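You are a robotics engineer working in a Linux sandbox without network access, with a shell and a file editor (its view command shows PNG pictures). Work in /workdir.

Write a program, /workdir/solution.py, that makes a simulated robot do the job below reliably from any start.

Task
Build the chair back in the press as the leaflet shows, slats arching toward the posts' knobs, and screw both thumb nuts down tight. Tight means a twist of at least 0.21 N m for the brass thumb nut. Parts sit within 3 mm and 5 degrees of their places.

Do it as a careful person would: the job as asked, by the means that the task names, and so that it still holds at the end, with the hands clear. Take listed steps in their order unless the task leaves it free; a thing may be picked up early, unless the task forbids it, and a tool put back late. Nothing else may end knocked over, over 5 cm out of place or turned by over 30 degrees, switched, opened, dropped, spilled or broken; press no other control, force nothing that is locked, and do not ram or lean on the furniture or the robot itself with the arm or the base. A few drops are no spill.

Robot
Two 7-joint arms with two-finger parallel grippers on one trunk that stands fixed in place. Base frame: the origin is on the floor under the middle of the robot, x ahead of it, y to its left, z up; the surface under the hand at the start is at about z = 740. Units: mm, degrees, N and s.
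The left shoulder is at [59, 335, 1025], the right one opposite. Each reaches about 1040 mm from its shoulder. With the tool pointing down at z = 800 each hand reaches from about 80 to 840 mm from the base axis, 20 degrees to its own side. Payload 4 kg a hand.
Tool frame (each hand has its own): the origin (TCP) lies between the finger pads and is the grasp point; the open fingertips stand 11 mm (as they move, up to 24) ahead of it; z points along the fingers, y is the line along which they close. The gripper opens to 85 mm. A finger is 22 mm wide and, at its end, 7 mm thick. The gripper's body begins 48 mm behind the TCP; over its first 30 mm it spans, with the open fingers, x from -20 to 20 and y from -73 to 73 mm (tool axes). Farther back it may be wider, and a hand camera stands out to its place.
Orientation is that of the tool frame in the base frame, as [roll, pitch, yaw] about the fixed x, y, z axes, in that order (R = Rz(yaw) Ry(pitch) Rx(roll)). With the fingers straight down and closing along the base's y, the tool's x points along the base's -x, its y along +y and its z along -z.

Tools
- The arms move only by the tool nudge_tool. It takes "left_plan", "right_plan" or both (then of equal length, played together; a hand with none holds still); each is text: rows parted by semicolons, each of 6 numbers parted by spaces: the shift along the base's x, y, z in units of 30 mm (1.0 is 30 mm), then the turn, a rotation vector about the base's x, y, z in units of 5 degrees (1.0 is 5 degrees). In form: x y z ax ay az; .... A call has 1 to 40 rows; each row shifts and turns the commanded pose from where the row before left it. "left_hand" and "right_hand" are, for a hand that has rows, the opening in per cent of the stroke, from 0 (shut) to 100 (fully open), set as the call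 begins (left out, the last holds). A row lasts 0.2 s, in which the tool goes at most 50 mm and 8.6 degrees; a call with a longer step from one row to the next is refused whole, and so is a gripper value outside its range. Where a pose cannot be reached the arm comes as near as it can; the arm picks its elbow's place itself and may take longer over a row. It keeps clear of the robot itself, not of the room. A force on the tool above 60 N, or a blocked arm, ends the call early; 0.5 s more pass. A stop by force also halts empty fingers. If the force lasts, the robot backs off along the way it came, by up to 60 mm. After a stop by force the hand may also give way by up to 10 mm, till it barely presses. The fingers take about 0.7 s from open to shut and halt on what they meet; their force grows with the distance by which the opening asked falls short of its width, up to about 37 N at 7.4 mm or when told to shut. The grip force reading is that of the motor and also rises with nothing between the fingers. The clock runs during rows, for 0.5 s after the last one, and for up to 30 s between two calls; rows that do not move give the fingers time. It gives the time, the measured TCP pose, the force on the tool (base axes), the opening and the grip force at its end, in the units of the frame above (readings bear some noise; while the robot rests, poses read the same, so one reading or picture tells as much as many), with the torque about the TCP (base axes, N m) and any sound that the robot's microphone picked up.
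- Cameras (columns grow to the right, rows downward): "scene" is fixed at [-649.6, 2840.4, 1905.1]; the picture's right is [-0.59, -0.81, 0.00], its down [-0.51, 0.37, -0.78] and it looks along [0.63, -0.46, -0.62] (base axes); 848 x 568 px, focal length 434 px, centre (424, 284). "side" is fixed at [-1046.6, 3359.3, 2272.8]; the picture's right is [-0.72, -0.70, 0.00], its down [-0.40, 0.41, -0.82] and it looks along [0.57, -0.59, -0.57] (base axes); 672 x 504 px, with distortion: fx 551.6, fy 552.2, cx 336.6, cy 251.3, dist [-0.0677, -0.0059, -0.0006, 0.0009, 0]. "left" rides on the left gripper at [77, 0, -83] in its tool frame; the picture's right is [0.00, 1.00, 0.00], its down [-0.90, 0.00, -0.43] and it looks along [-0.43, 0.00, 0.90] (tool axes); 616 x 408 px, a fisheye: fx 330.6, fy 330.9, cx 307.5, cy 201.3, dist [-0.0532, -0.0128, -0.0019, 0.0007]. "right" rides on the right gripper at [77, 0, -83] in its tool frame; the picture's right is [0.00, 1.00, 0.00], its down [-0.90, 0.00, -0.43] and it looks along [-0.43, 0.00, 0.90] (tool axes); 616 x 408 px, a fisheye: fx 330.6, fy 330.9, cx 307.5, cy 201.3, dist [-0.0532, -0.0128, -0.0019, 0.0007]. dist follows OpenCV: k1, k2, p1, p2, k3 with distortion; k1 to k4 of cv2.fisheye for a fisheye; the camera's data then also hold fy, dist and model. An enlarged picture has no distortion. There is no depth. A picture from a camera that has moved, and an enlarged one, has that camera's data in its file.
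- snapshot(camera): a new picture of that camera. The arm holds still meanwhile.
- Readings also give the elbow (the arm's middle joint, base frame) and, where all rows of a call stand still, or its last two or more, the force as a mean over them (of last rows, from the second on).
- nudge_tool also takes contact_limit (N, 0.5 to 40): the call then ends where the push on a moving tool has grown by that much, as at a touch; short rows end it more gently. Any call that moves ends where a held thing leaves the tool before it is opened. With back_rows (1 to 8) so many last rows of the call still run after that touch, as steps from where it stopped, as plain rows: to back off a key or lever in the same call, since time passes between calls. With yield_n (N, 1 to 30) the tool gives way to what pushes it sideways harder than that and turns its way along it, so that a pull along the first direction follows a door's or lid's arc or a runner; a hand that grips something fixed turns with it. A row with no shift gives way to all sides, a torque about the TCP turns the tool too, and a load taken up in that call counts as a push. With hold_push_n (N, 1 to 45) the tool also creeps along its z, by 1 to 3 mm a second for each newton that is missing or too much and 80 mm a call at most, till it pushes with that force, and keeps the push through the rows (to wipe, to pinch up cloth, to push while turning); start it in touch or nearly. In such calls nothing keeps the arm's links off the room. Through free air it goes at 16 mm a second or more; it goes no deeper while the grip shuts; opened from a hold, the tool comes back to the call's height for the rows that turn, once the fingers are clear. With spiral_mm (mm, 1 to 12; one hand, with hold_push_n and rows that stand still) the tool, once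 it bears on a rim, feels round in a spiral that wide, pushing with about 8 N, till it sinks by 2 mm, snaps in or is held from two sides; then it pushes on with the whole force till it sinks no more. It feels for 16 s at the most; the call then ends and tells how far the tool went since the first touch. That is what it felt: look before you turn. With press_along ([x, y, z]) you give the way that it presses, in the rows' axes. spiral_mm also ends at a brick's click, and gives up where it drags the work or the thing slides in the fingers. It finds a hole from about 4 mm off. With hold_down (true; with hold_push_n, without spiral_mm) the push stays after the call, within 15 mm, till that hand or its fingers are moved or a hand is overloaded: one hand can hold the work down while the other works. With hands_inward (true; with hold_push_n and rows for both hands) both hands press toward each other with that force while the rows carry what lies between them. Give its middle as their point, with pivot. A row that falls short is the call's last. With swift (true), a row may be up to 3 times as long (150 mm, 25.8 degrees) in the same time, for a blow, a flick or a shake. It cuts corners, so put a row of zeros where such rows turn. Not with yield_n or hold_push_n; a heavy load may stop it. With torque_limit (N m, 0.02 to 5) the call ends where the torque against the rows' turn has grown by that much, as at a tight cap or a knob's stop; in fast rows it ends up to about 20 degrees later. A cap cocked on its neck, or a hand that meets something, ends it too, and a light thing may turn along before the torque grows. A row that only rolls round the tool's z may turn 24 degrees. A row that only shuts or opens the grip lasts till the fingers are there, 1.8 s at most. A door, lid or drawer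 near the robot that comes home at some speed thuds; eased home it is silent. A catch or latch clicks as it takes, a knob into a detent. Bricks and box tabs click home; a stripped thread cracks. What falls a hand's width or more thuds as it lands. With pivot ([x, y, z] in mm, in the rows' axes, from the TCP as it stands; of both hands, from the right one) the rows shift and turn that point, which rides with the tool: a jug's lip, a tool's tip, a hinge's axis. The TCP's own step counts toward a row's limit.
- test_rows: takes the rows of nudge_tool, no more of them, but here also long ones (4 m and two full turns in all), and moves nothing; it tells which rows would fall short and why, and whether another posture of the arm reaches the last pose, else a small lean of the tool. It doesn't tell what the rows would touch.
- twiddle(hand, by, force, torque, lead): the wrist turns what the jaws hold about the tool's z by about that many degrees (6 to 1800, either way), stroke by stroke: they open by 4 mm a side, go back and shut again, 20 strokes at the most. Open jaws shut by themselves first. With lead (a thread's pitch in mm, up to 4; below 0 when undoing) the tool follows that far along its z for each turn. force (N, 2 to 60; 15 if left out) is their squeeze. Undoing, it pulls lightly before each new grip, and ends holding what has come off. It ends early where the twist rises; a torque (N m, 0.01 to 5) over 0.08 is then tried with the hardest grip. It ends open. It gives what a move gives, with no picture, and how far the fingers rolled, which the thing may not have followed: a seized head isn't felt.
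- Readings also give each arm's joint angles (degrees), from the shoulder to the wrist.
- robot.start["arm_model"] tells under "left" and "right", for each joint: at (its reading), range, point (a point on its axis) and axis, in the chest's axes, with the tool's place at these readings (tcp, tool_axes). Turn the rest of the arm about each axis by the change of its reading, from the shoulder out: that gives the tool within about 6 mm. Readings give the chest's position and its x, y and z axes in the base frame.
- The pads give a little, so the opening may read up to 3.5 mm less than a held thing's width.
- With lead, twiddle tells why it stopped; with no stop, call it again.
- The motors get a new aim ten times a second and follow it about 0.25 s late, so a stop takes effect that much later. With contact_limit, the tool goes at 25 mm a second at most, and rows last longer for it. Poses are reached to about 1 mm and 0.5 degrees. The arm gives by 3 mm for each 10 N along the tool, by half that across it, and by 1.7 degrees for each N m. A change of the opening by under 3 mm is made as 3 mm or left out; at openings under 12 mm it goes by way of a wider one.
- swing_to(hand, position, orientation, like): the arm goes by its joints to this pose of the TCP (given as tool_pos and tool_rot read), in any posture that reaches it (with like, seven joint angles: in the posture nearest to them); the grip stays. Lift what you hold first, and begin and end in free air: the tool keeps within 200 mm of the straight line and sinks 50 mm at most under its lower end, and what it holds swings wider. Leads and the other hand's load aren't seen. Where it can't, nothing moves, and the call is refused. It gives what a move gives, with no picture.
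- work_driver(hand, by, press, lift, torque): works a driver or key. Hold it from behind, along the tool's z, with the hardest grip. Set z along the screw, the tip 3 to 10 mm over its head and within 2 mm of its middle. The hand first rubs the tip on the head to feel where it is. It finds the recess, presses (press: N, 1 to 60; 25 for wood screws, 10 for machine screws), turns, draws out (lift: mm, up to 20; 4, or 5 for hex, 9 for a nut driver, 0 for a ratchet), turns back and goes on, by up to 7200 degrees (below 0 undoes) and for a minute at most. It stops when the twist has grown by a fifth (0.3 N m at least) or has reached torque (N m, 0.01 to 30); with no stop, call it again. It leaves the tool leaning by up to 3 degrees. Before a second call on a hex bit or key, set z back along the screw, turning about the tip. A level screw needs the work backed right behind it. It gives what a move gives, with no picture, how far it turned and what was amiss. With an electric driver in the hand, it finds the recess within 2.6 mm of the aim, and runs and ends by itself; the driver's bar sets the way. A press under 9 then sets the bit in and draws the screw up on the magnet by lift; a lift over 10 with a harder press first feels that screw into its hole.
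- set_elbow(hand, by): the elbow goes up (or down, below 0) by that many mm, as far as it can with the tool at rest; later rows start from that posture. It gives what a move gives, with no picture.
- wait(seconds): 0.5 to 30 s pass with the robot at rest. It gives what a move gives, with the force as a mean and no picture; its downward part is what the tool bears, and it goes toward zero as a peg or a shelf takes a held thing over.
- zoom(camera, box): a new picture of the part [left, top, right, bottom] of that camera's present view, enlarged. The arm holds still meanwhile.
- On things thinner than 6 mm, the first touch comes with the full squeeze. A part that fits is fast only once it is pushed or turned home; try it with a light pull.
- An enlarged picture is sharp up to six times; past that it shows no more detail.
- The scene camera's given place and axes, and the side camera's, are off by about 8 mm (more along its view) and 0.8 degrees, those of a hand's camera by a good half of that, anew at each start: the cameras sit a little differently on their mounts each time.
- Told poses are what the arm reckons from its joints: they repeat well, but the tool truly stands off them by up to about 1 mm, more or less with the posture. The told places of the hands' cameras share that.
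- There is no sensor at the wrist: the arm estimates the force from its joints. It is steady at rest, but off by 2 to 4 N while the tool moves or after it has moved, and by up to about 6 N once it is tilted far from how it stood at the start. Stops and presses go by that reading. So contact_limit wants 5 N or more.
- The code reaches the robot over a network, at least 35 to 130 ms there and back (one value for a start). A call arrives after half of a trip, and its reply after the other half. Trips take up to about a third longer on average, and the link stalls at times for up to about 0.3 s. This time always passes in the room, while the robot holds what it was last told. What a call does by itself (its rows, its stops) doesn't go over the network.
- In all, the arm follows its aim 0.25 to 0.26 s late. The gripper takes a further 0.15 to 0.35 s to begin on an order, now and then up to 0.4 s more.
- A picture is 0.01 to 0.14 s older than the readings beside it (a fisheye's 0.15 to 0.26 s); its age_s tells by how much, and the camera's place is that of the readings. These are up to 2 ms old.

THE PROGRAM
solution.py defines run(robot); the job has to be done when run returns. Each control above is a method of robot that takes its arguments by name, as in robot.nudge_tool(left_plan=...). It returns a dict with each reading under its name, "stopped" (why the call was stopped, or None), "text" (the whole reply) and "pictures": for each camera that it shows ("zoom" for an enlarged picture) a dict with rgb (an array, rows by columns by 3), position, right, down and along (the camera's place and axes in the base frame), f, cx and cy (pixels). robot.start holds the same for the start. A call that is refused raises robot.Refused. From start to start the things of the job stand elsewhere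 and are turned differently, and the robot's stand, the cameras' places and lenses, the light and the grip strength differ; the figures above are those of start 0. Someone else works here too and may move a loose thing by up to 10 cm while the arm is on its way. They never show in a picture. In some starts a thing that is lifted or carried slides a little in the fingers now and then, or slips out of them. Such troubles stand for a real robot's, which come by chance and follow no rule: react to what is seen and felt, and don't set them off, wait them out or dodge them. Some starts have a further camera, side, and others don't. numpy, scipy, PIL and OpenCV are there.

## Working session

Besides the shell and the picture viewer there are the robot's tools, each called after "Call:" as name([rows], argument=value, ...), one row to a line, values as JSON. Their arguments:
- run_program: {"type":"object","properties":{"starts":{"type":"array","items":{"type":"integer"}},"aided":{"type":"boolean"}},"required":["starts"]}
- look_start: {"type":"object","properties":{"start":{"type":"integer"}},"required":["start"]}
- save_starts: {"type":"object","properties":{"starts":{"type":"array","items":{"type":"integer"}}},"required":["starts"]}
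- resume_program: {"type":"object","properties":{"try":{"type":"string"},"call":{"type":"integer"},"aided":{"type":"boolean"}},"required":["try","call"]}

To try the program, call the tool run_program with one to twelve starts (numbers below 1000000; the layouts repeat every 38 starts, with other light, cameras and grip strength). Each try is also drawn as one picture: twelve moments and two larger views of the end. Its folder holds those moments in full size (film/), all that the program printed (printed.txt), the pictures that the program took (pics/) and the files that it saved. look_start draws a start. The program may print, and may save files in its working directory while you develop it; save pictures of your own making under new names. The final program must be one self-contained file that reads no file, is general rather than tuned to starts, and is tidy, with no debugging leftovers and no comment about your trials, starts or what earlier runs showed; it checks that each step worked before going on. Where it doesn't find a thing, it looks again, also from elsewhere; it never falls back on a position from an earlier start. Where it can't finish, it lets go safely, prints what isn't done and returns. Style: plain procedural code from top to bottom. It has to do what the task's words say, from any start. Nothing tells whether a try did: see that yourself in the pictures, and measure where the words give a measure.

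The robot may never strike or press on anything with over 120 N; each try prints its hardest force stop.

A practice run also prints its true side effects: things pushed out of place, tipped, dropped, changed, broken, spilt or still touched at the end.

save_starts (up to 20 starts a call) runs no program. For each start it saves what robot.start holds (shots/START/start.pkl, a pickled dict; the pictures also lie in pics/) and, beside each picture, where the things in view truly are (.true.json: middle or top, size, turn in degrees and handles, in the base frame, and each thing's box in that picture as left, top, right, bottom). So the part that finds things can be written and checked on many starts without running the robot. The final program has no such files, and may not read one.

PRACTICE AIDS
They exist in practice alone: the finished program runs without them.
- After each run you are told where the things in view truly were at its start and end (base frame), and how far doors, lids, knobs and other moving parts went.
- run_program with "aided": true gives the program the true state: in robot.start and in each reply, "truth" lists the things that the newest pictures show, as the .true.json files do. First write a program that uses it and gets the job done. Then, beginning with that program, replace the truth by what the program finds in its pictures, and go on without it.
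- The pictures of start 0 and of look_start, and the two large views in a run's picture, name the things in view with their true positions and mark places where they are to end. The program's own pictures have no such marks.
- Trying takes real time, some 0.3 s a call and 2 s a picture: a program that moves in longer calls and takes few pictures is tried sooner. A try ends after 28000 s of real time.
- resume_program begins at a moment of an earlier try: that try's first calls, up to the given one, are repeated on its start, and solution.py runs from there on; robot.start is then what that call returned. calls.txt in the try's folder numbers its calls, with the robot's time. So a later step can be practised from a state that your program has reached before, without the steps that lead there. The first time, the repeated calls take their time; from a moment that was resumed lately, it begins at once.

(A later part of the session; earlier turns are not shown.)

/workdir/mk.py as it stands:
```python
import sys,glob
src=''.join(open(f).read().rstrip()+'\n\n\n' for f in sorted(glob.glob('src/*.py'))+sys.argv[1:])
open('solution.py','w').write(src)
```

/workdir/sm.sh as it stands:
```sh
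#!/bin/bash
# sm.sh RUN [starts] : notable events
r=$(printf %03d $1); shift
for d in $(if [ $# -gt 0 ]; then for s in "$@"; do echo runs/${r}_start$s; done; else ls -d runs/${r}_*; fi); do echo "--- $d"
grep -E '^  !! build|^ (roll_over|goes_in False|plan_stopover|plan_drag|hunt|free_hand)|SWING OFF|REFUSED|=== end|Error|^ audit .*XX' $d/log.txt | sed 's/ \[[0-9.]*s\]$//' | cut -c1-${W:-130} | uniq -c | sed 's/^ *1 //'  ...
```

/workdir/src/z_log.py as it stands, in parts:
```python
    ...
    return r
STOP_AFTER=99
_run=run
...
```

Call:
run_program(starts=[127,128,129,130,131,132,133,134,135,136,137,138])

```text
start 127: the program ran to its end; ended at 1285 s after 758 calls; force stops 0; side effects: none; picture: runs/050_start127/film.png
truly, at the start (base frame, mm): ash chair post middle [353.0, -40.0, 754.0], turned 83.0 degrees; ash chair post middle [432.0, -39.0, 754.0], turned -90.0 degrees; short oak rung middle [519.0, 355.0, 818.0], turned -73.0 degrees; short oak rung middle [572.0, 371.0, 818.0], turned -73.0 degrees; short oak rung middle [624.0, 387.0, 818.0], turned -73.0 degrees; arched cherry slat middle [540.0, 286.0, 818.0], turned -73.0 degrees; arched cherry slat middle [593.0, 302.0, 818.0], turned -73.0 degrees; arched cherry slat middle [646.0, 318.0, 818.0], turned -73.0 degrees; walnut saddle block middle [375.0, -372.0, 752.0], turned -166.0 degrees; walnut saddle block middle [475.0, -390.0, 752.0], turned -133.0 degrees; press bar middle [511.0, -22.0, 750.0], turned 84.0 degrees; steel washer middle [558.0, -375.0, 756.0], turned -90.0 degrees; steel washer middle [558.0, -445.0, 756.0], turned -90.0 degrees; brass thumb nut middle [377.0, -438.0, 747.0], turned -151.0 degrees; brass thumb nut middle [628.0, -411.0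, 747.0], turned 66.0 degrees; parts block middle [581.0, 339.0, 751.0], turned -73.0 degrees
truly, at the end (base frame, mm): ash chair post middle [603.0, -47.0, 782.0], turned -90.0 degrees; ash chair post middle [603.0, -47.0, 920.0], turned -90.0 degrees; short oak rung middle [603.0, 120.0, 851.0], turned -120.0 degrees; short oak rung middle [603.0, 60.0, 851.0], turned -152.0 degrees; short oak rung middle [603.0, 0.0, 851.0], turned -105.0 degrees; arched cherry slat middle [603.0, -71.0, 851.0], turned -90.0 degrees; arched cherry slat middle [603.0, -131.0, 850.0], turned -90.0 degrees; arched cherry slat middle [603.0, -191.0, 850.0], turned -90.0 degrees; walnut saddle block middle [604.0, 90.0, 934.0], turned 90.0 degrees; walnut saddle block middle [603.0, -154.0, 933.0], turned -90.0 degrees; press bar middle [604.0, -40.0, 955.0], turned 90.0 degrees; steel washer middle [603.0, 199.0, 967.0], turned -24.0 degrees; steel washer middle [603.0, -280.0, 966.0], turned -84.0 degrees; brass thumb nut middle [603.0, 200.0, 976.0], turned 133.0 degrees; brass thumb nut middle [603.0, -280.0, 975.0], turned -176.0 degrees
The chair back is in the press and both thumb nuts are tight.

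start 128: the program ran to its end; ended at 1263 s after 752 calls; force stops 0; side effects: none; picture: runs/050_start128/film.png
truly, at the start (base frame, mm): ash chair post middle [463.0, 65.0, 754.0], turned -84.0 degrees; ash chair post middle [533.0, -20.0, 754.0], turned -91.0 degrees; short oak rung middle [453.0, 425.0, 818.0], turned -89.0 degrees; short oak rung middle [508.0, 426.0, 818.0], turned -89.0 degrees; short oak rung middle [563.0, 428.0, 818.0], turned -89.0 degrees; arched cherry slat middle [454.0, 353.0, 818.0], turned -89.0 degrees; arched cherry slat middle [509.0, 354.0, 818.0], turned -89.0 degrees; arched cherry slat middle [564.0, 356.0, 818.0], turned -89.0 degrees; walnut saddle block middle [530.0, -277.0, 752.0], turned -170.0 degrees; walnut saddle block middle [632.0, -413.0, 752.0], turned 71.0 degrees; press bar middle [611.0, 0.0, 750.0], turned -95.0 degrees; steel washer middle [726.0, -335.0, 756.0], turned -97.0 degrees; steel washer middle [718.0, -405.0, 756.0], turned -97.0 degrees; brass thumb nut middle [474.0, -257.0, 747.0], turned 79.0 degrees; brass thumb nut middle [444.0, -355.0, 747.0], turned -71.0 degrees; parts block middle [509.0, 393.0, 751.0], turned -89.0 degrees
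truly, at the end (base frame, mm): ash chair post middle [703.0, 3.0, 782.0], turned -90.0 degrees; ash chair post middle [703.0, 3.0, 920.0], turned -90.0 degrees; short oak rung middle [703.0, 49.0, 851.0], turned -105.0 degrees; short oak rung middle [703.0, 169.0, 851.0], turned -150.0 degrees; short oak rung middle [703.0, 110.0, 851.0], turned -135.0 degrees; arched cherry slat middle [703.0, -82.0, 851.0], turned -90.0 degrees; arched cherry slat middle [703.0, -22.0, 851.0], turned -90.0 degrees; arched cherry slat middle [703.0, -142.0, 850.0], turned -90.0 degrees; walnut saddle block middle [703.0, 139.0, 934.0], turned -90.0 degrees; walnut saddle block middle [704.0, -105.0, 933.0], turned 90.0 degrees; press bar middle [703.0, 10.0, 955.0], turned -90.0 degrees; steel washer middle [704.0, -230.0, 966.0], turned -82.0 degrees; steel washer middle [704.0, 249.0, 967.0], turned 7.0 degrees; brass thumb nut middle [703.0, 250.0, 976.0], turned -132.0 degrees; brass thumb nut middle [703.0, -230.0, 975.0], turned -158.0 degrees
The chair back is in the press and both thumb nuts are tight.

start 129: the program ran to its end; ended at 1383 s after 851 calls; force stops 0; side effects: none; picture: runs/050_start129/film.png
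truly, at the start (base frame, mm): ash chair post middle [504.0, -17.0, 754.0], turned 89.0 degrees; ash chair post middle [571.0, -143.0, 754.0], turned -96.0 degrees; short oak rung middle [544.0, 398.0, 818.0], turned -111.0 degrees; short oak rung middle [595.0, 378.0, 818.0], turned -111.0 degrees; short oak rung middle [647.0, 358.0, 818.0], turned -111.0 degrees; arched cherry slat middle [518.0, 331.0, 818.0], turned -111.0 degrees; arched cherry slat middle [569.0, 311.0, 818.0], turned -111.0 degrees; arched cherry slat middle [621.0, 291.0, 818.0], turned -111.0 degrees; walnut saddle block middle [553.0, -462.0, 752.0], turned -57.0 degrees; walnut saddle block middle [476.0, -441.0, 752.0], turned -114.0 degrees; press bar middle [642.0, -41.0, 750.0], turned -90.0 degrees; steel washer middle [707.0, -346.0, 756.0], turned -100.0 degrees; steel washer middle [695.0, -415.0, 756.0], turned -100.0 degrees; brass thumb nut middle [800.0, -324.0, 747.0], turned 142.0 degrees; brass thumb nut middle [585.0, -399.0, 747.0], turned 97.0 degrees; parts block middle [584.0, 347.0, 751.0], turned -111.0 degrees
truly, at the end (base frame, mm): ash chair post middle [753.0, -48.0, 782.0], turned -90.0 degrees; ash chair post middle [753.0, -48.0, 920.0], turned -90.0 degrees; short oak rung middle [753.0, 119.0, 851.0], turned 165.0 degrees; short oak rung middle [753.0, 59.0, 851.0], turned -166.0 degrees; short oak rung middle [753.0, -1.0, 851.0], turned -165.0 degrees; arched cherry slat middle [753.0, -72.0, 851.0], turned -90.0 degrees; arched cherry slat middle [753.0, -132.0, 850.0], turned -90.0 degrees; arched cherry slat middle [753.0, -192.0, 850.0], turned -90.0 degrees; walnut saddle block middle [753.0, -155.0, 933.0], turned 90.0 degrees; walnut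 saddle block middle [753.0, 89.0, 934.0], turned 90.0 degrees; press bar middle [754.0, -40.0, 955.0], turned -90.0 degrees; steel washer middle [753.0, 200.0, 967.0], turned -9.0 degrees; steel washer middle [754.0, -280.0, 966.0], turned -76.0 degrees; brass thumb nut middle [753.0, -280.0, 975.0], turned -103.0 degrees; brass thumb nut middle [753.0, 200.0, 976.0], turned -98.0 degrees
The chair back is in the press and both thumb nuts are tight.

start 130: the program ran to its end; ended at 646 s after 491 calls; force stops 0; side effects: none; picture: runs/050_start130/film.png
truly, at the start (base frame, mm): ash chair post middle [344.0, -65.0, 754.0], turned -95.0 degrees; ash chair post middle [422.0, -12.0, 754.0], turned -91.0 degrees; short oak rung middle [465.0, 371.0, 818.0], turned -99.0 degrees; short oak rung middle [519.0, 363.0, 818.0], turned -99.0 degrees; short oak rung middle [573.0, 354.0, 818.0], turned -99.0 degrees; arched cherry slat middle [453.0, 300.0, 818.0], turned -99.0 degrees; arched cherry slat middle [508.0, 292.0, 818.0], turned -99.0 degrees; arched cherry slat middle [562.0, 283.0, 818.0], turned -99.0 degrees; walnut saddle block middle [447.0, -367.0, 752.0], turned 13.0 degrees; walnut saddle block middle [515.0, -376.0, 752.0], turned 116.0 degrees; press bar middle [485.0, -20.0, 750.0], turned -89.0 degrees; steel washer middle [630.0, -370.0, 756.0], turned -113.0 degrees; steel washer middle [602.0, -434.0, 756.0], turned -113.0 degrees; brass thumb nut middle [317.0, -358.0, 747.0], turned 31.0 degrees; brass thumb nut middle [380.0, -419.0, 747.0], turned 142.0 degrees; parts block middle [514.0, 330.0, 751.0], turned -99.0 degrees
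truly, at the end (base frame, mm): ash chair post middle [603.0, -47.0, 782.0], turned -90.0 degrees; ash chair post middle [422.0, -12.0, 754.0], turned -91.0 degrees; short oak rung middle [603.0, 60.0, 851.0], turned -120.0 degrees; short oak rung middle [603.0, 0.0, 851.0], turned -147.0 degrees; short oak rung middle [856.0, 82.0, 748.0], turned 142.0 degrees; arched cherry slat middle [453.0, 300.0, 818.0], turned -99.0 degrees; arched cherry slat middle [508.0, 291.0, 818.0], turned -99.0 degrees; arched cherry slat middle [562.0, 283.0, 818.0], turned -99.0 degrees; walnut saddle block middle [447.0, -367.0, 752.0], turned 13.0 degrees; walnut saddle block middle [515.0, -376.0, 752.0], turned 116.0 degrees; press bar middle [485.0, -20.0, 750.0], turned -89.0 degrees; steel washer middle [630.0, -370.0, 756.0], turned -113.0 degrees; steel washer middle [602.0, -434.0, 756.0], turned -113.0 degrees; brass thumb nut middle [317.0, -358.0, 747.0], turned 31.0 degrees; brass thumb nut middle [380.0, -419.0, 747.0], turned 142.0 degrees
Not done: the rungs, the slats, the upper post, the saddles, the bar, the washers, the thumb nuts, tightening the nuts (found no way to take a rung).

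start 131: the program ran to its end; ended at 1187 s after 715 calls; force stops 0; side effects: none; picture: runs/050_start131/film.png
truly, at the start (base frame, mm): ash chair post middle [355.0, -54.0, 754.0], turned -83.0 degrees; ash chair post middle [429.0, -67.0, 754.0], turned -91.0 degrees; short oak rung middle [357.0, 374.0, 818.0], turned -82.0 degrees; short oak rung middle [411.0, 381.0, 818.0], turned -82.0 degrees; short oak rung middle [466.0, 388.0, 818.0], turned -82.0 degrees; arched cherry slat middle [366.0, 302.0, 818.0], turned -82.0 degrees; arched cherry slat middle [421.0, 310.0, 818.0], turned -82.0 degrees; arched cherry slat middle [475.0, 317.0, 818.0], turned -82.0 degrees; walnut saddle block middle [545.0, -116.0, 752.0], turned -8.0 degrees; walnut saddle block middle [425.0, -416.0, 752.0], turned 22.0 degrees; press bar middle [489.0, -70.0, 750.0], turned -88.0 degrees; steel washer middle [558.0, -375.0, 756.0], turned -90.0 degrees; steel washer middle [558.0, -445.0, 756.0], turned -90.0 degrees; brass thumb nut middle [493.0, -461.0, 747.0], turned 160.0 degrees; brass thumb nut middle [633.0, -328.0, 747.0], turned -134.0 degrees; parts block middle [415.0, 348.0, 751.0], turned -82.0 degrees
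truly, at the end (base frame, mm): ash chair post middle [603.0, -47.0, 782.0], turned -90.0 degrees; ash chair post middle [604.0, -47.0, 920.0], turned -90.0 degrees; short oak rung middle [603.0, 120.0, 851.0], turned -180.0 degrees; short oak rung middle [603.0, 60.0, 851.0], turned -164.0 degrees; short oak rung middle [603.0, 0.0, 851.0], turned -120.0 degrees; arched cherry slat middle [603.0, -71.0, 851.0], turned -90.0 degrees; arched cherry slat middle [603.0, -131.0, 850.0], turned -90.0 degrees; arched cherry slat middle [604.0, -191.0, 850.0], turned -90.0 degrees; walnut saddle block middle [604.0, -154.0, 933.0], turned -90.0 degrees; walnut saddle block middle [603.0, 90.0, 934.0], turned -90.0 degrees; press bar middle [604.0, -40.0, 955.0], turned -90.0 degrees; steel washer middle [604.0, 200.0, 967.0], turned -23.0 degrees; steel washer middle [604.0, -280.0, 966.0], turned -84.0 degrees; brass thumb nut middle [603.0, 200.0, 976.0], turned 66.0 degrees; brass thumb nut middle [603.0, -280.0, 975.0], turned -25.0 degrees
The chair back is in the press and both thumb nuts are tight.

start 132: the program ran to its end; ended at 1370 s after 849 calls; force stops 0; side effects: none; picture: runs/050_start132/film.png
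truly, at the start (base frame, mm): ash chair post middle [503.0, -14.0, 754.0], turned -88.0 degrees; ash chair post middle [565.0, -34.0, 754.0], turned -93.0 degrees; short oak rung middle [577.0, 299.0, 818.0], turned -95.0 degrees; short oak rung middle [632.0, 294.0, 818.0], turned -95.0 degrees; short oak rung middle [687.0, 289.0, 818.0], turned -95.0 degrees; arched cherry slat middle [571.0, 227.0, 818.0], turned -95.0 degrees; arched cherry slat middle [626.0, 222.0, 818.0], turned -95.0 degrees; arched cherry slat middle [681.0, 217.0, 818.0], turned -95.0 degrees; walnut saddle block middle [525.0, -363.0, 752.0], turned -89.0 degrees; walnut saddle block middle [573.0, -504.0, 752.0], turned -79.0 degrees; press bar middle [657.0, -117.0, 750.0], turned -97.0 degrees; steel washer middle [708.0, -440.0, 756.0], turned -92.0 degrees; steel washer middle [706.0, -510.0, 756.0], turned -92.0 degrees; brass thumb nut middle [625.0, -425.0, 747.0], turned -151.0 degrees; brass thumb nut middle [637.0, -494.0, 747.0], turned -90.0 degrees; parts block middle [629.0, 261.0, 751.0], turned -95.0 degrees
truly, at the end (base frame, mm): ash chair post middle [753.0, -98.0, 782.0], turned -90.0 degrees; ash chair post middle [753.0, -98.0, 920.0], turned -90.0 degrees; short oak rung middle [753.0, 69.0, 851.0], turned -135.0 degrees; short oak rung middle [753.0, 9.0, 851.0], turned -121.0 degrees; short oak rung middle [753.0, -51.0, 851.0], turned -105.0 degrees; arched cherry slat middle [753.0, -242.0, 850.0], turned -90.0 degrees; arched cherry slat middle [753.0, -182.0, 850.0], turned -90.0 degrees; arched cherry slat middle [753.0, -122.0, 851.0], turned -90.0 degrees; walnut saddle block middle [753.0, 39.0, 934.0], turned 90.0 degrees; walnut saddle block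 middle [753.0, -205.0, 933.0], turned 90.0 degrees; press bar middle [754.0, -90.0, 955.0], turned -90.0 degrees; steel washer middle [754.0, -331.0, 966.0], turned -68.0 degrees; steel washer middle [753.0, 150.0, 967.0], turned -22.0 degrees; brass thumb nut middle [753.0, -330.0, 975.0], turned 42.0 degrees; brass thumb nut middle [753.0, 150.0, 976.0], turned 62.0 degrees
The chair back is in the press and both thumb nuts are tight.

start 133: the program ran to its end; ended at 1252 s after 750 calls; force stops 0; side effects: none; picture: runs/050_start133/film.png
truly, at the start (base frame, mm): ash chair post middle [342.0, 73.0, 754.0], turned -85.0 degrees; ash chair post middle [428.0, 3.0, 754.0], turned -90.0 degrees; short oak rung middle [506.0, 456.0, 818.0], turned -124.0 degrees; short oak rung middle [551.0, 425.0, 818.0], turned -124.0 degrees; short oak rung middle [597.0, 394.0, 818.0], turned -124.0 degrees; arched cherry slat middle [465.0, 397.0, 818.0], turned -124.0 degrees; arched cherry slat middle [511.0, 366.0, 818.0], turned -124.0 degrees; arched cherry slat middle [556.0, 335.0, 818.0], turned -124.0 degrees; walnut saddle block middle [352.0, -220.0, 752.0], turned 97.0 degrees; walnut saddle block middle [468.0, -416.0, 752.0], turned -101.0 degrees; press bar middle [481.0, -60.0, 750.0], turned -90.0 degrees; steel washer middle [602.0, -332.0, 756.0], turned -72.0 degrees; steel washer middle [623.0, -398.0, 756.0], turned -72.0 degrees; brass thumb nut middle [454.0, -360.0, 747.0], turned 87.0 degrees; brass thumb nut middle [402.0, -375.0, 747.0], turned -168.0 degrees
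truly, at the end (base frame, mm): ash chair post middle [603.0, 3.0, 782.0], turned -90.0 degrees; ash chair post middle [603.0, 3.0, 920.0], turned -90.0 degrees; short oak rung middle [603.0, 170.0, 851.0], turned 179.0 degrees; short oak rung middle [603.0, 110.0, 851.0], turned 180.0 degrees; short oak rung middle [603.0, 50.0, 851.0], turned -166.0 degrees; arched cherry slat middle [603.0, -21.0, 851.0], turned -90.0 degrees; arched cherry slat middle [603.0, -141.0, 850.0], turned -90.0 degrees; arched cherry slat middle [603.0, -81.0, 850.0], turned -90.0 degrees; walnut saddle block middle [603.0, 140.0, 934.0], turned 90.0 degrees; walnut saddle block middle [603.0, -104.0, 933.0], turned 90.0 degrees; press bar middle [604.0, 10.0, 955.0], turned -90.0 degrees; steel washer middle [603.0, 249.0, 967.0], turned -158.0 degrees; brass thumb nut middle [603.0, 250.0, 976.0], turned -135.0 degrees; brass thumb nut middle [603.0, -230.0, 975.0], turned 36.0 degrees
The chair back is in the press and both thumb nuts are tight.

start 134: the program ran to its end; ended at 1360 s after 878 calls; force stops 0; side effects: none; picture: runs/050_start134/film.png
truly, at the start (base frame, mm): ash chair post middle [493.0, 83.0, 754.0], turned -89.0 degrees; ash chair post middle [575.0, 72.0, 754.0], turned -94.0 degrees; short oak rung middle [585.0, 433.0, 818.0], turned -108.0 degrees; short oak rung middle [638.0, 416.0, 818.0], turned -108.0 degrees; short oak rung middle [690.0, 400.0, 818.0], turned -108.0 degrees; arched cherry slat middle [563.0, 365.0, 818.0], turned -108.0 degrees; arched cherry slat middle [616.0, 348.0, 818.0], turned -108.0 degrees; arched cherry slat middle [668.0, 331.0, 818.0], turned -108.0 degrees; walnut saddle block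 middle [784.0, -387.0, 752.0], turned 15.0 degrees; walnut saddle block middle [624.0, -379.0, 752.0], turned -66.0 degrees; press bar middle [643.0, -32.0, 750.0], turned -89.0 degrees; steel washer middle [710.0, -313.0, 756.0], turned -86.0 degrees; steel washer middle [715.0, -382.0, 756.0], turned -86.0 degrees; brass thumb nut middle [538.0, -282.0, 747.0], turned 70.0 degrees; brass thumb nut middle [554.0, -367.0, 747.0], turned -17.0 degrees
truly, at the end (base frame, mm): ash chair post middle [753.0, 2.0, 782.0], turned -90.0 degrees; ash chair post middle [753.0, 2.0, 920.0], turned -90.0 degrees; short oak rung middle [753.0, 169.0, 851.0], turned -165.0 degrees; short oak rung middle [753.0, 109.0, 851.0], turned -135.0 degrees; short oak rung middle [753.0, 49.0, 851.0], turned -135.0 degrees; arched cherry slat middle [753.0, -22.0, 851.0], turned -90.0 degrees; arched cherry slat middle [753.0, -82.0, 850.0], turned -90.0 degrees; arched cherry slat middle [753.0, -142.0, 850.0], turned -90.0 degrees; walnut saddle block middle [752.0, -106.0, 933.0], turned 90.0 degrees; walnut saddle block middle [753.0, 139.0, 934.0], turned 90.0 degrees; press bar middle [754.0, 10.0, 955.0], turned -90.0 degrees; steel washer middle [753.0, 249.0, 967.0], turned -96.0 degrees; steel washer middle [754.0, -231.0, 966.0], turned -73.0 degrees; brass thumb nut middle [753.0, 250.0, 976.0], turned -177.0 degrees; brass thumb nut middle [753.0, -230.0, 975.0], turned -166.0 degrees
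The chair back is in the press and both thumb nuts are tight.

start 135: the program ran to its end; ended at 1294 s after 827 calls; force stops 0; side effects: none; picture: runs/050_start135/film.png
truly, at the start (base frame, mm): ash chair post middle [449.0, 257.0, 754.0], turned 83.0 degrees; ash chair post middle [530.0, -8.0, 754.0], turned -89.0 degrees; short oak rung middle [654.0, 440.0, 818.0], turned -122.0 degrees; short oak rung middle [701.0, 411.0, 818.0], turned -122.0 degrees; short oak rung middle [747.0, 382.0, 818.0], turned -122.0 degrees; arched cherry slat middle [616.0, 379.0, 818.0], turned -122.0 degrees; arched cherry slat middle [663.0, 350.0, 818.0], turned -122.0 degrees; arched cherry slat middle [709.0, 321.0, 818.0], turned -122.0 degrees; walnut saddle block middle [776.0, -261.0, 752.0], turned 29.0 degrees; walnut saddle block middle [514.0, -389.0, 752.0], turned 1.0 degrees; press bar middle [605.0, -23.0, 750.0], turned -96.0 degrees; steel washer middle [658.0, -325.0, 756.0], turned -90.0 degrees; steel washer middle [658.0, -395.0, 756.0], turned -90.0 degrees; brass thumb nut middle [588.0, -396.0, 747.0], turned -1.0 degrees; brass thumb nut middle [503.0, -314.0, 747.0], turned 58.0 degrees
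truly, at the end (base frame, mm): ash chair post middle [703.0, 3.0, 782.0], turned -90.0 degrees; ash chair post middle [703.0, 2.0, 919.0], turned -90.0 degrees; short oak rung middle [703.0, 109.0, 851.0], turned -134.0 degrees; short oak rung middle [703.0, 49.0, 851.0], turned -165.0 degrees; short oak rung middle [703.0, 170.0, 851.0], turned -120.0 degrees; arched cherry slat middle [703.0, -22.0, 851.0], turned -90.0 degrees; arched cherry slat middle [703.0, -82.0, 850.0], turned -90.0 degrees; arched cherry slat middle [703.0, -142.0, 850.0], turned -90.0 degrees; walnut saddle block middle [703.0, -105.0, 933.0], turned 90.0 degrees; walnut saddle block middle [703.0, 139.0, 934.0], turned 90.0 degrees; press bar middle [704.0, 10.0, 955.0], turned -90.0 degrees; steel washer middle [704.0, 249.0, 967.0], turned -20.0 degrees; brass thumb nut middle [703.0, -230.0, 975.0], turned 155.0 degrees; brass thumb nut middle [703.0, 250.0, 976.0], turned 141.0 degrees
The chair back is in the press and both thumb nuts are tight.

start 136: the program ran to its end; ended at 1258 s after 739 calls; force stops 0; side effects: none; picture: runs/050_start136/film.png
truly, at the start (base frame, mm): ash chair post middle [370.0, 18.0, 754.0], turned -89.0 degrees; ash chair post middle [420.0, -26.0, 754.0], turned -90.0 degrees; short oak rung middle [375.0, 400.0, 818.0], turned -80.0 degrees; short oak rung middle [429.0, 409.0, 818.0], turned -80.0 degrees; short oak rung middle [484.0, 418.0, 818.0], turned -80.0 degrees; arched cherry slat middle [387.0, 329.0, 818.0], turned -80.0 degrees; arched cherry slat middle [441.0, 338.0, 818.0], turned -80.0 degrees; arched cherry slat middle [496.0, 347.0, 818.0], turned -80.0 degrees; walnut saddle block middle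 [355.0, -247.0, 752.0], turned -10.0 degrees; walnut saddle block middle [343.0, -372.0, 752.0], turned 124.0 degrees; press bar middle [527.0, 20.0, 750.0], turned -92.0 degrees; steel washer middle [531.0, -287.0, 756.0], turned -94.0 degrees; steel washer middle [526.0, -357.0, 756.0], turned -94.0 degrees; brass thumb nut middle [436.0, -288.0, 747.0], turned -97.0 degrees; brass thumb nut middle [409.0, -350.0, 747.0], turned -112.0 degrees; washer rest middle [528.0, -322.0, 747.0], turned -94.0 degrees
truly, at the end (base frame, mm): ash chair post middle [603.0, 3.0, 782.0], turned -90.0 degrees; ash chair post middle [604.0, 3.0, 920.0], turned -90.0 degrees; short oak rung middle [603.0, 170.0, 851.0], turned -105.0 degrees; short oak rung middle [603.0, 110.0, 851.0], turned -120.0 degrees; short oak rung middle [603.0, 50.0, 851.0], turned -105.0 degrees; arched cherry slat middle [603.0, -21.0, 851.0], turned -90.0 degrees; arched cherry slat middle [603.0, -81.0, 850.0], turned -90.0 degrees; arched cherry slat middle [604.0, -141.0, 850.0], turned -90.0 degrees; walnut saddle block middle [603.0, 139.0, 934.0], turned 90.0 degrees; walnut saddle block middle [604.0, -105.0, 933.0], turned -90.0 degrees; press bar middle [604.0, 10.0, 955.0], turned -90.0 degrees; steel washer middle [604.0, 249.0, 967.0], turned -100.0 degrees; steel washer middle [604.0, -230.0, 966.0], turned -60.0 degrees; brass thumb nut middle [603.0, 250.0, 976.0], turned 63.0 degrees; brass thumb nut middle [603.0, -230.0, 975.0], turned 33.0 degrees
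The chair back is in the press and both thumb nuts are tight.

start 137: the program ran to its end; ended at 1433 s after 872 calls; force stops 0; side effects: none; picture: runs/050_start137/film.png
truly, at the start (base frame, mm): ash chair post middle [497.0, -13.0, 754.0], turned -89.0 degrees; ash chair post middle [581.0, -29.0, 754.0], turned -98.0 degrees; short oak rung middle [590.0, 340.0, 818.0], turned -112.0 degrees; short oak rung middle [641.0, 319.0, 818.0], turned -112.0 degrees; short oak rung middle [692.0, 298.0, 818.0], turned -112.0 degrees; arched cherry slat middle [563.0, 273.0, 818.0], turned -112.0 degrees; arched cherry slat middle [614.0, 252.0, 818.0], turned -112.0 degrees; arched cherry slat middle [665.0, 231.0, 818.0], turned -112.0 degrees; walnut saddle block middle [619.0, -515.0, 752.0], turned -15.0 degrees; walnut saddle block middle [526.0, -442.0, 752.0], turned -112.0 degrees; press bar middle [669.0, -117.0, 750.0], turned -92.0 degrees; steel washer middle [773.0, -432.0, 756.0], turned -114.0 degrees; steel washer middle [744.0, -496.0, 756.0], turned -114.0 degrees; brass thumb nut middle [562.0, -503.0, 747.0], turned 115.0 degrees; brass thumb nut middle [578.0, -367.0, 747.0], turned 17.0 degrees; parts block middle [628.0, 288.0, 751.0], turned -112.0 degrees
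truly, at the end (base frame, mm): ash chair post middle [753.0, -98.0, 782.0], turned -90.0 degrees; ash chair post middle [753.0, -98.0, 920.0], turned -90.0 degrees; short oak rung middle [753.0, 69.0, 851.0], turned -104.0 degrees; short oak rung middle [753.0, 10.0, 851.0], turned -120.0 degrees; short oak rung middle [753.0, -51.0, 851.0], turned -120.0 degrees; arched cherry slat middle [753.0, -122.0, 851.0], turned -90.0 degrees; arched cherry slat middle [753.0, -182.0, 851.0], turned -90.0 degrees; arched cherry slat middle [753.0, -242.0, 850.0], turned -90.0 degrees; walnut saddle block middle [752.0, 40.0, 934.0], turned 90.0 degrees; walnut saddle block middle [753.0, -206.0, 933.0], turned -90.0 degrees; press bar middle [754.0, -90.0, 955.0], turned -90.0 degrees; steel washer middle [754.0, -330.0, 966.0], turned -75.0 degrees; steel washer middle [753.0, 149.0, 967.0], turned -23.0 degrees; brass thumb nut middle [753.0, 150.0, 976.0], turned -72.0 degrees; brass thumb nut middle [753.0, -330.0, 975.0], turned -154.0 degrees
The chair back is in the press and both thumb nuts are tight.

start 138: the program ran to its end; ended at 1202 s after 707 calls; force stops 0; side effects: none; picture: runs/050_start138/film.png
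truly, at the start (base frame, mm): ash chair post middle [353.0, -105.0, 754.0], turned -87.0 degrees; ash chair post middle [463.0, 51.0, 754.0], turned -90.0 degrees; short oak rung middle [519.0, 421.0, 818.0], turned -106.0 degrees; short oak rung middle [572.0, 406.0, 818.0], turned -106.0 degrees; short oak rung middle [625.0, 391.0, 818.0], turned -106.0 degrees; arched cherry slat middle [500.0, 351.0, 818.0], turned -106.0 degrees; arched cherry slat middle [553.0, 336.0, 818.0], turned -106.0 degrees; arched cherry slat middle [606.0, 321.0, 818.0], turned -106.0 degrees; walnut saddle block middle [340.0, -387.0, 752.0], turned 97.0 degrees; walnut saddle block middle [482.0, -318.0, 752.0], turned 154.0 degrees; press bar middle [522.0, -10.0, 750.0], turned -93.0 degrees; steel washer middle [609.0, -343.0, 756.0], turned -92.0 degrees; steel washer middle [606.0, -412.0, 756.0], turned -92.0 degrees; brass thumb nut middle [402.0, -376.0, 747.0], turned 111.0 degrees; brass thumb nut middle [426.0, -208.0, 747.0], turned -99.0 degrees; parts block middle [563.0, 374.0, 751.0], turned -106.0 degrees
truly, at the end (base frame, mm): ash chair post middle [603.0, 2.0, 782.0], turned -90.0 degrees; ash chair post middle [603.0, 2.0, 919.0], turned -90.0 degrees; short oak rung middle [603.0, 169.0, 851.0], turned -165.0 degrees; short oak rung middle [603.0, 109.0, 851.0], turned -150.0 degrees; short oak rung middle [603.0, 49.0, 851.0], turned -135.0 degrees; arched cherry slat middle [603.0, -22.0, 851.0], turned -90.0 degrees; arched cherry slat middle [603.0, -82.0, 850.0], turned -90.0 degrees; arched cherry slat middle [603.0, -142.0, 850.0], turned -90.0 degrees; walnut saddle block middle [603.0, -105.0, 933.0], turned -90.0 degrees; walnut saddle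 block middle [603.0, 140.0, 934.0], turned 91.0 degrees; press bar middle [604.0, 10.0, 955.0], turned -90.0 degrees; steel washer middle [604.0, 250.0, 967.0], turned -151.0 degrees; steel washer middle [604.0, -230.0, 966.0], turned -53.0 degrees; brass thumb nut middle [603.0, -230.0, 975.0], turned -25.0 degrees; brass thumb nut middle [603.0, 250.0, 976.0], turned -3.0 degrees
The chair back is in the press and both thumb nuts are tight.
```

```bash
cd /workdir; d=runs/050_start130; ls $d; ls $d/film; wc -l $d/calls.txt; head -c 600 $d/calls.txt; echo; grep -niE "left the tool|stop|thud" $d/calls.txt | cut -c1-200 | head; ls $d/pics | grep png | tail -12; cat pv.py
```

```text
calls.txt
film
film.png
pics
printed.txt
solution.py
00_0s.png
01_26s.png
02_59s.png
03_85s.png
04_114s.png
05_150s.png
06_202s.png
07_254s.png
08_316s.png
09_401s.png
10_524s.png
11_646s.png
491 runs/050_start130/calls.txt
1 0.2 s zoom
2 0.3 s zoom
3 0.6 s zoom
4 0.7 s zoom
5 3.8 s swing_to
6 4.6 s nudge_tool
7 4.7 s snapshot
8 4.8 s zoom
9 6.6 s swing_to
10 7.4 s nudge_tool
11 7.5 s snapshot
12 7.6 s zoom
13 9.4 s swing_to
14 10.2 s nudge_tool
15 10.4 s snapshot
16 10.5 s zoom
17 13.7 s swing_to
18 14.5 s nudge_tool
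19 14.7 s snapshot
20 14.8 s zoom
21 19.9 s swing_to
22 20.7 s nudge_tool
23 20.8 s snapshot
24 21.1 s zoom
25 22.2 s zoom
26 24.8 s swing_to
27 25.6 s nudge_tool
28 25.7 s snapshot
29 26.4 s zoom
30 27.1 s zoom
31 27.6 s zoom
32 28.3 s zoom
33 28.9 s zoom
34 29.0 s zoom
35 29.4 s zoom
36 29.6 s zoo
504_zoom.png
509_zoom.png
512_zoom.png
516_zoom.png
524_left.png
525_zoom.png
526_zoom.png
527_zoom.png
528_zoom.png
529_zoom.png
530_zoom.png
534_zoom.png
import sys,glob
from PIL import Image
d=glob.glob('/workdir/runs/%03d_start%s'%(int(sys.argv[1]),sys.argv[2]))[0]
fs=[f for n in sys.argv[3:] for f in glob.glob(d+'/pics/%03d_*.png'%int(n))]
ims=[Image.open(f).convert('RGB') for f in fs]
ims=[i.resize((int(i.width*480/i.height),480)) for i in ims]
W=sum(i.width for i in ims); o=Image.new('RGB',(W,480)); x=0
for i in ims: o.paste(i,(x,0)); x+=i.width
o.save('/workdir/v/a.png'); print([f.split('/')[-1] for f in fs])
```

```bash
cd /workdir; ls runs/050_start130/pics | grep -E "_(left|right).png" | tr '\n' ' '; python3 pv.py 50 130 524 534; python3 mk.py; sed -i 's/^STOP_AFTER=99/STOP_AFTER=4/' solution.py
```

```text
000_left.png 000_right.png 007_right.png 012_right.png 016_left.png 021_left.png 026_left.png 032_right.png 044_right.png 136_left.png 150_left.png 158_left.png 170_right.png 181_left.png 207_right.png 232_left.png 248_left.png 281_left.png 293_left.png 382_left.png 408_left.png 438_left.png 468_left.png 498_left.png 524_left.png ['524_left.png', '534_zoom.png']
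```

View /workdir/v/a.png

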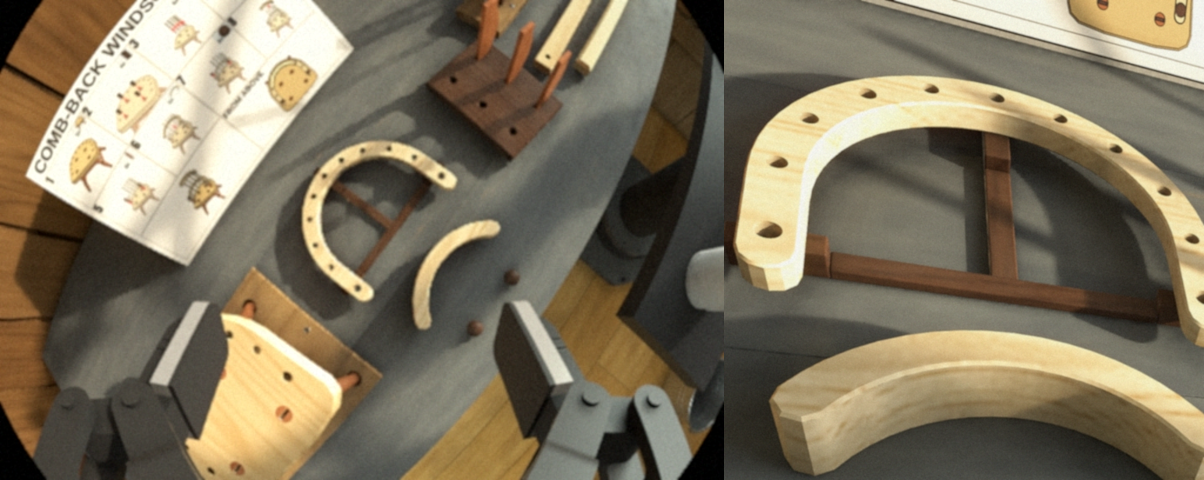

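Call:
run_program(starts=[130], aided=true)

```text
start 130: the program ran to its end; ended at 494 s after 317 calls; force stops 0; side effects: none; picture: runs/051_start130/film.png
truly, at the start (base frame, mm): ash chair post middle [344.0, -65.0, 754.0], turned -95.0 degrees; ash chair post middle [422.0, -12.0, 754.0], turned -91.0 degrees; short oak rung middle [465.0, 371.0, 818.0], turned -99.0 degrees; short oak rung middle [519.0, 363.0, 818.0], turned -99.0 degrees; short oak rung middle [573.0, 354.0, 818.0], turned -99.0 degrees; arched cherry slat middle [453.0, 300.0, 818.0], turned -99.0 degrees; arched cherry slat middle [508.0, 292.0, 818.0], turned -99.0 degrees; arched cherry slat middle [562.0, 283.0, 818.0], turned -99.0 degrees; walnut saddle block middle [447.0, -367.0, 752.0], turned 13.0 degrees; walnut saddle block middle [515.0, -376.0, 752.0], turned 116.0 degrees; press bar middle [485.0, -20.0, 750.0], turned -89.0 degrees; steel washer middle [630.0, -370.0, 756.0], turned -113.0 degrees; steel washer middle [602.0, -434.0, 756.0], turned -113.0 degrees; brass thumb nut middle [317.0, -358.0, 747.0], turned 31.0 degrees; brass thumb nut middle [380.0, -419.0, 747.0], turned 142.0 degrees; parts block middle [514.0, 330.0, 751.0], turned -99.0 degrees
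truly, at the end (base frame, mm): ash chair post middle [603.0, -47.0, 782.0], turned -90.0 degrees; ash chair post middle [422.0, -12.0, 754.0], turned -91.0 degrees; short oak rung middle [603.0, 60.0, 851.0], turned -158.0 degrees; short oak rung middle [603.0, 120.0, 851.0], turned 105.0 degrees; short oak rung middle [603.0, 0.0, 851.0], turned -117.0 degrees; arched cherry slat middle [453.0, 300.0, 818.0], turned -99.0 degrees; arched cherry slat middle [508.0, 292.0, 818.0], turned -99.0 degrees; arched cherry slat middle [565.0, 283.0, 818.0], turned -100.0 degrees; walnut saddle block middle [447.0, -367.0, 752.0], turned 13.0 degrees; walnut saddle block middle [515.0, -376.0, 752.0], turned 116.0 degrees; press bar middle [486.0, -21.0, 750.0], turned -89.0 degrees; steel washer middle [630.0, -370.0, 756.0], turned -113.0 degrees; steel washer middle [602.0, -434.0, 756.0], turned -113.0 degrees; brass thumb nut middle [317.0, -358.0, 747.0], turned 31.0 degrees; brass thumb nut middle [380.0, -419.0, 747.0], turned 142.0 degrees; parts block middle [514.0, 330.0, 751.0], turned -99.0 degrees
```

```bash
cd /workdir && cp final_v1.txt solution.py && md5sum solution.py final_v1.txt runs/050_start127/solution.py && ./sm.sh 51 | head -100
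```

```text
441dd753e1054cfc675a45c93d7f79d4  solution.py
441dd753e1054cfc675a45c93d7f79d4  final_v1.txt
441dd753e1054cfc675a45c93d7f79d4  runs/050_start127/solution.py
--- runs/051_start130
  !! build raised Trouble('stopped (left hand): the held thing left the tool; the commanded pose is now the measured one')
 free_hand 
 hunt (503.4 182.2 746.5 y-87.3 t90.0)
 plan_stopover none
 plan_drag left (508.9 180.8 786.6 y-15.0 t170.0) [ 24.25 -14.     0.  ]
 hunt (501.4 181.8 750.4 y-125.6 t89.7)
 plan_stopover none
 plan_drag left (506.9 180.4 790.5 y-15.0 t170.0) [ 24.25 -14.     0.  ]
 hunt (507.3 176.7 746.5 y-91.0 t90.0)
 plan_stopover none
 plan_drag left (508.4 176.7 787.2 y0.0 t160.0) [ 24.25 -14.     0.  ]
 hunt (501.7 178.4 749.3 y-148.3 t87.3)
 plan_stopover none
 plan_drag left (507.2 176.9 790.8 y-15.0 t170.0) [ 24.25 -14.     0.  ]
 hunt (500.8 177.9 753.4 y-149.1 t87.3)
 plan_stopover none
 plan_drag left (500.8 177.9 793.4 y-45.0 t180.0) [27.05 -7.25  0.  ]
 hunt (516.1 167.2 746.5 y-83.2 t90.0)
=== end clock 493 real 715
```

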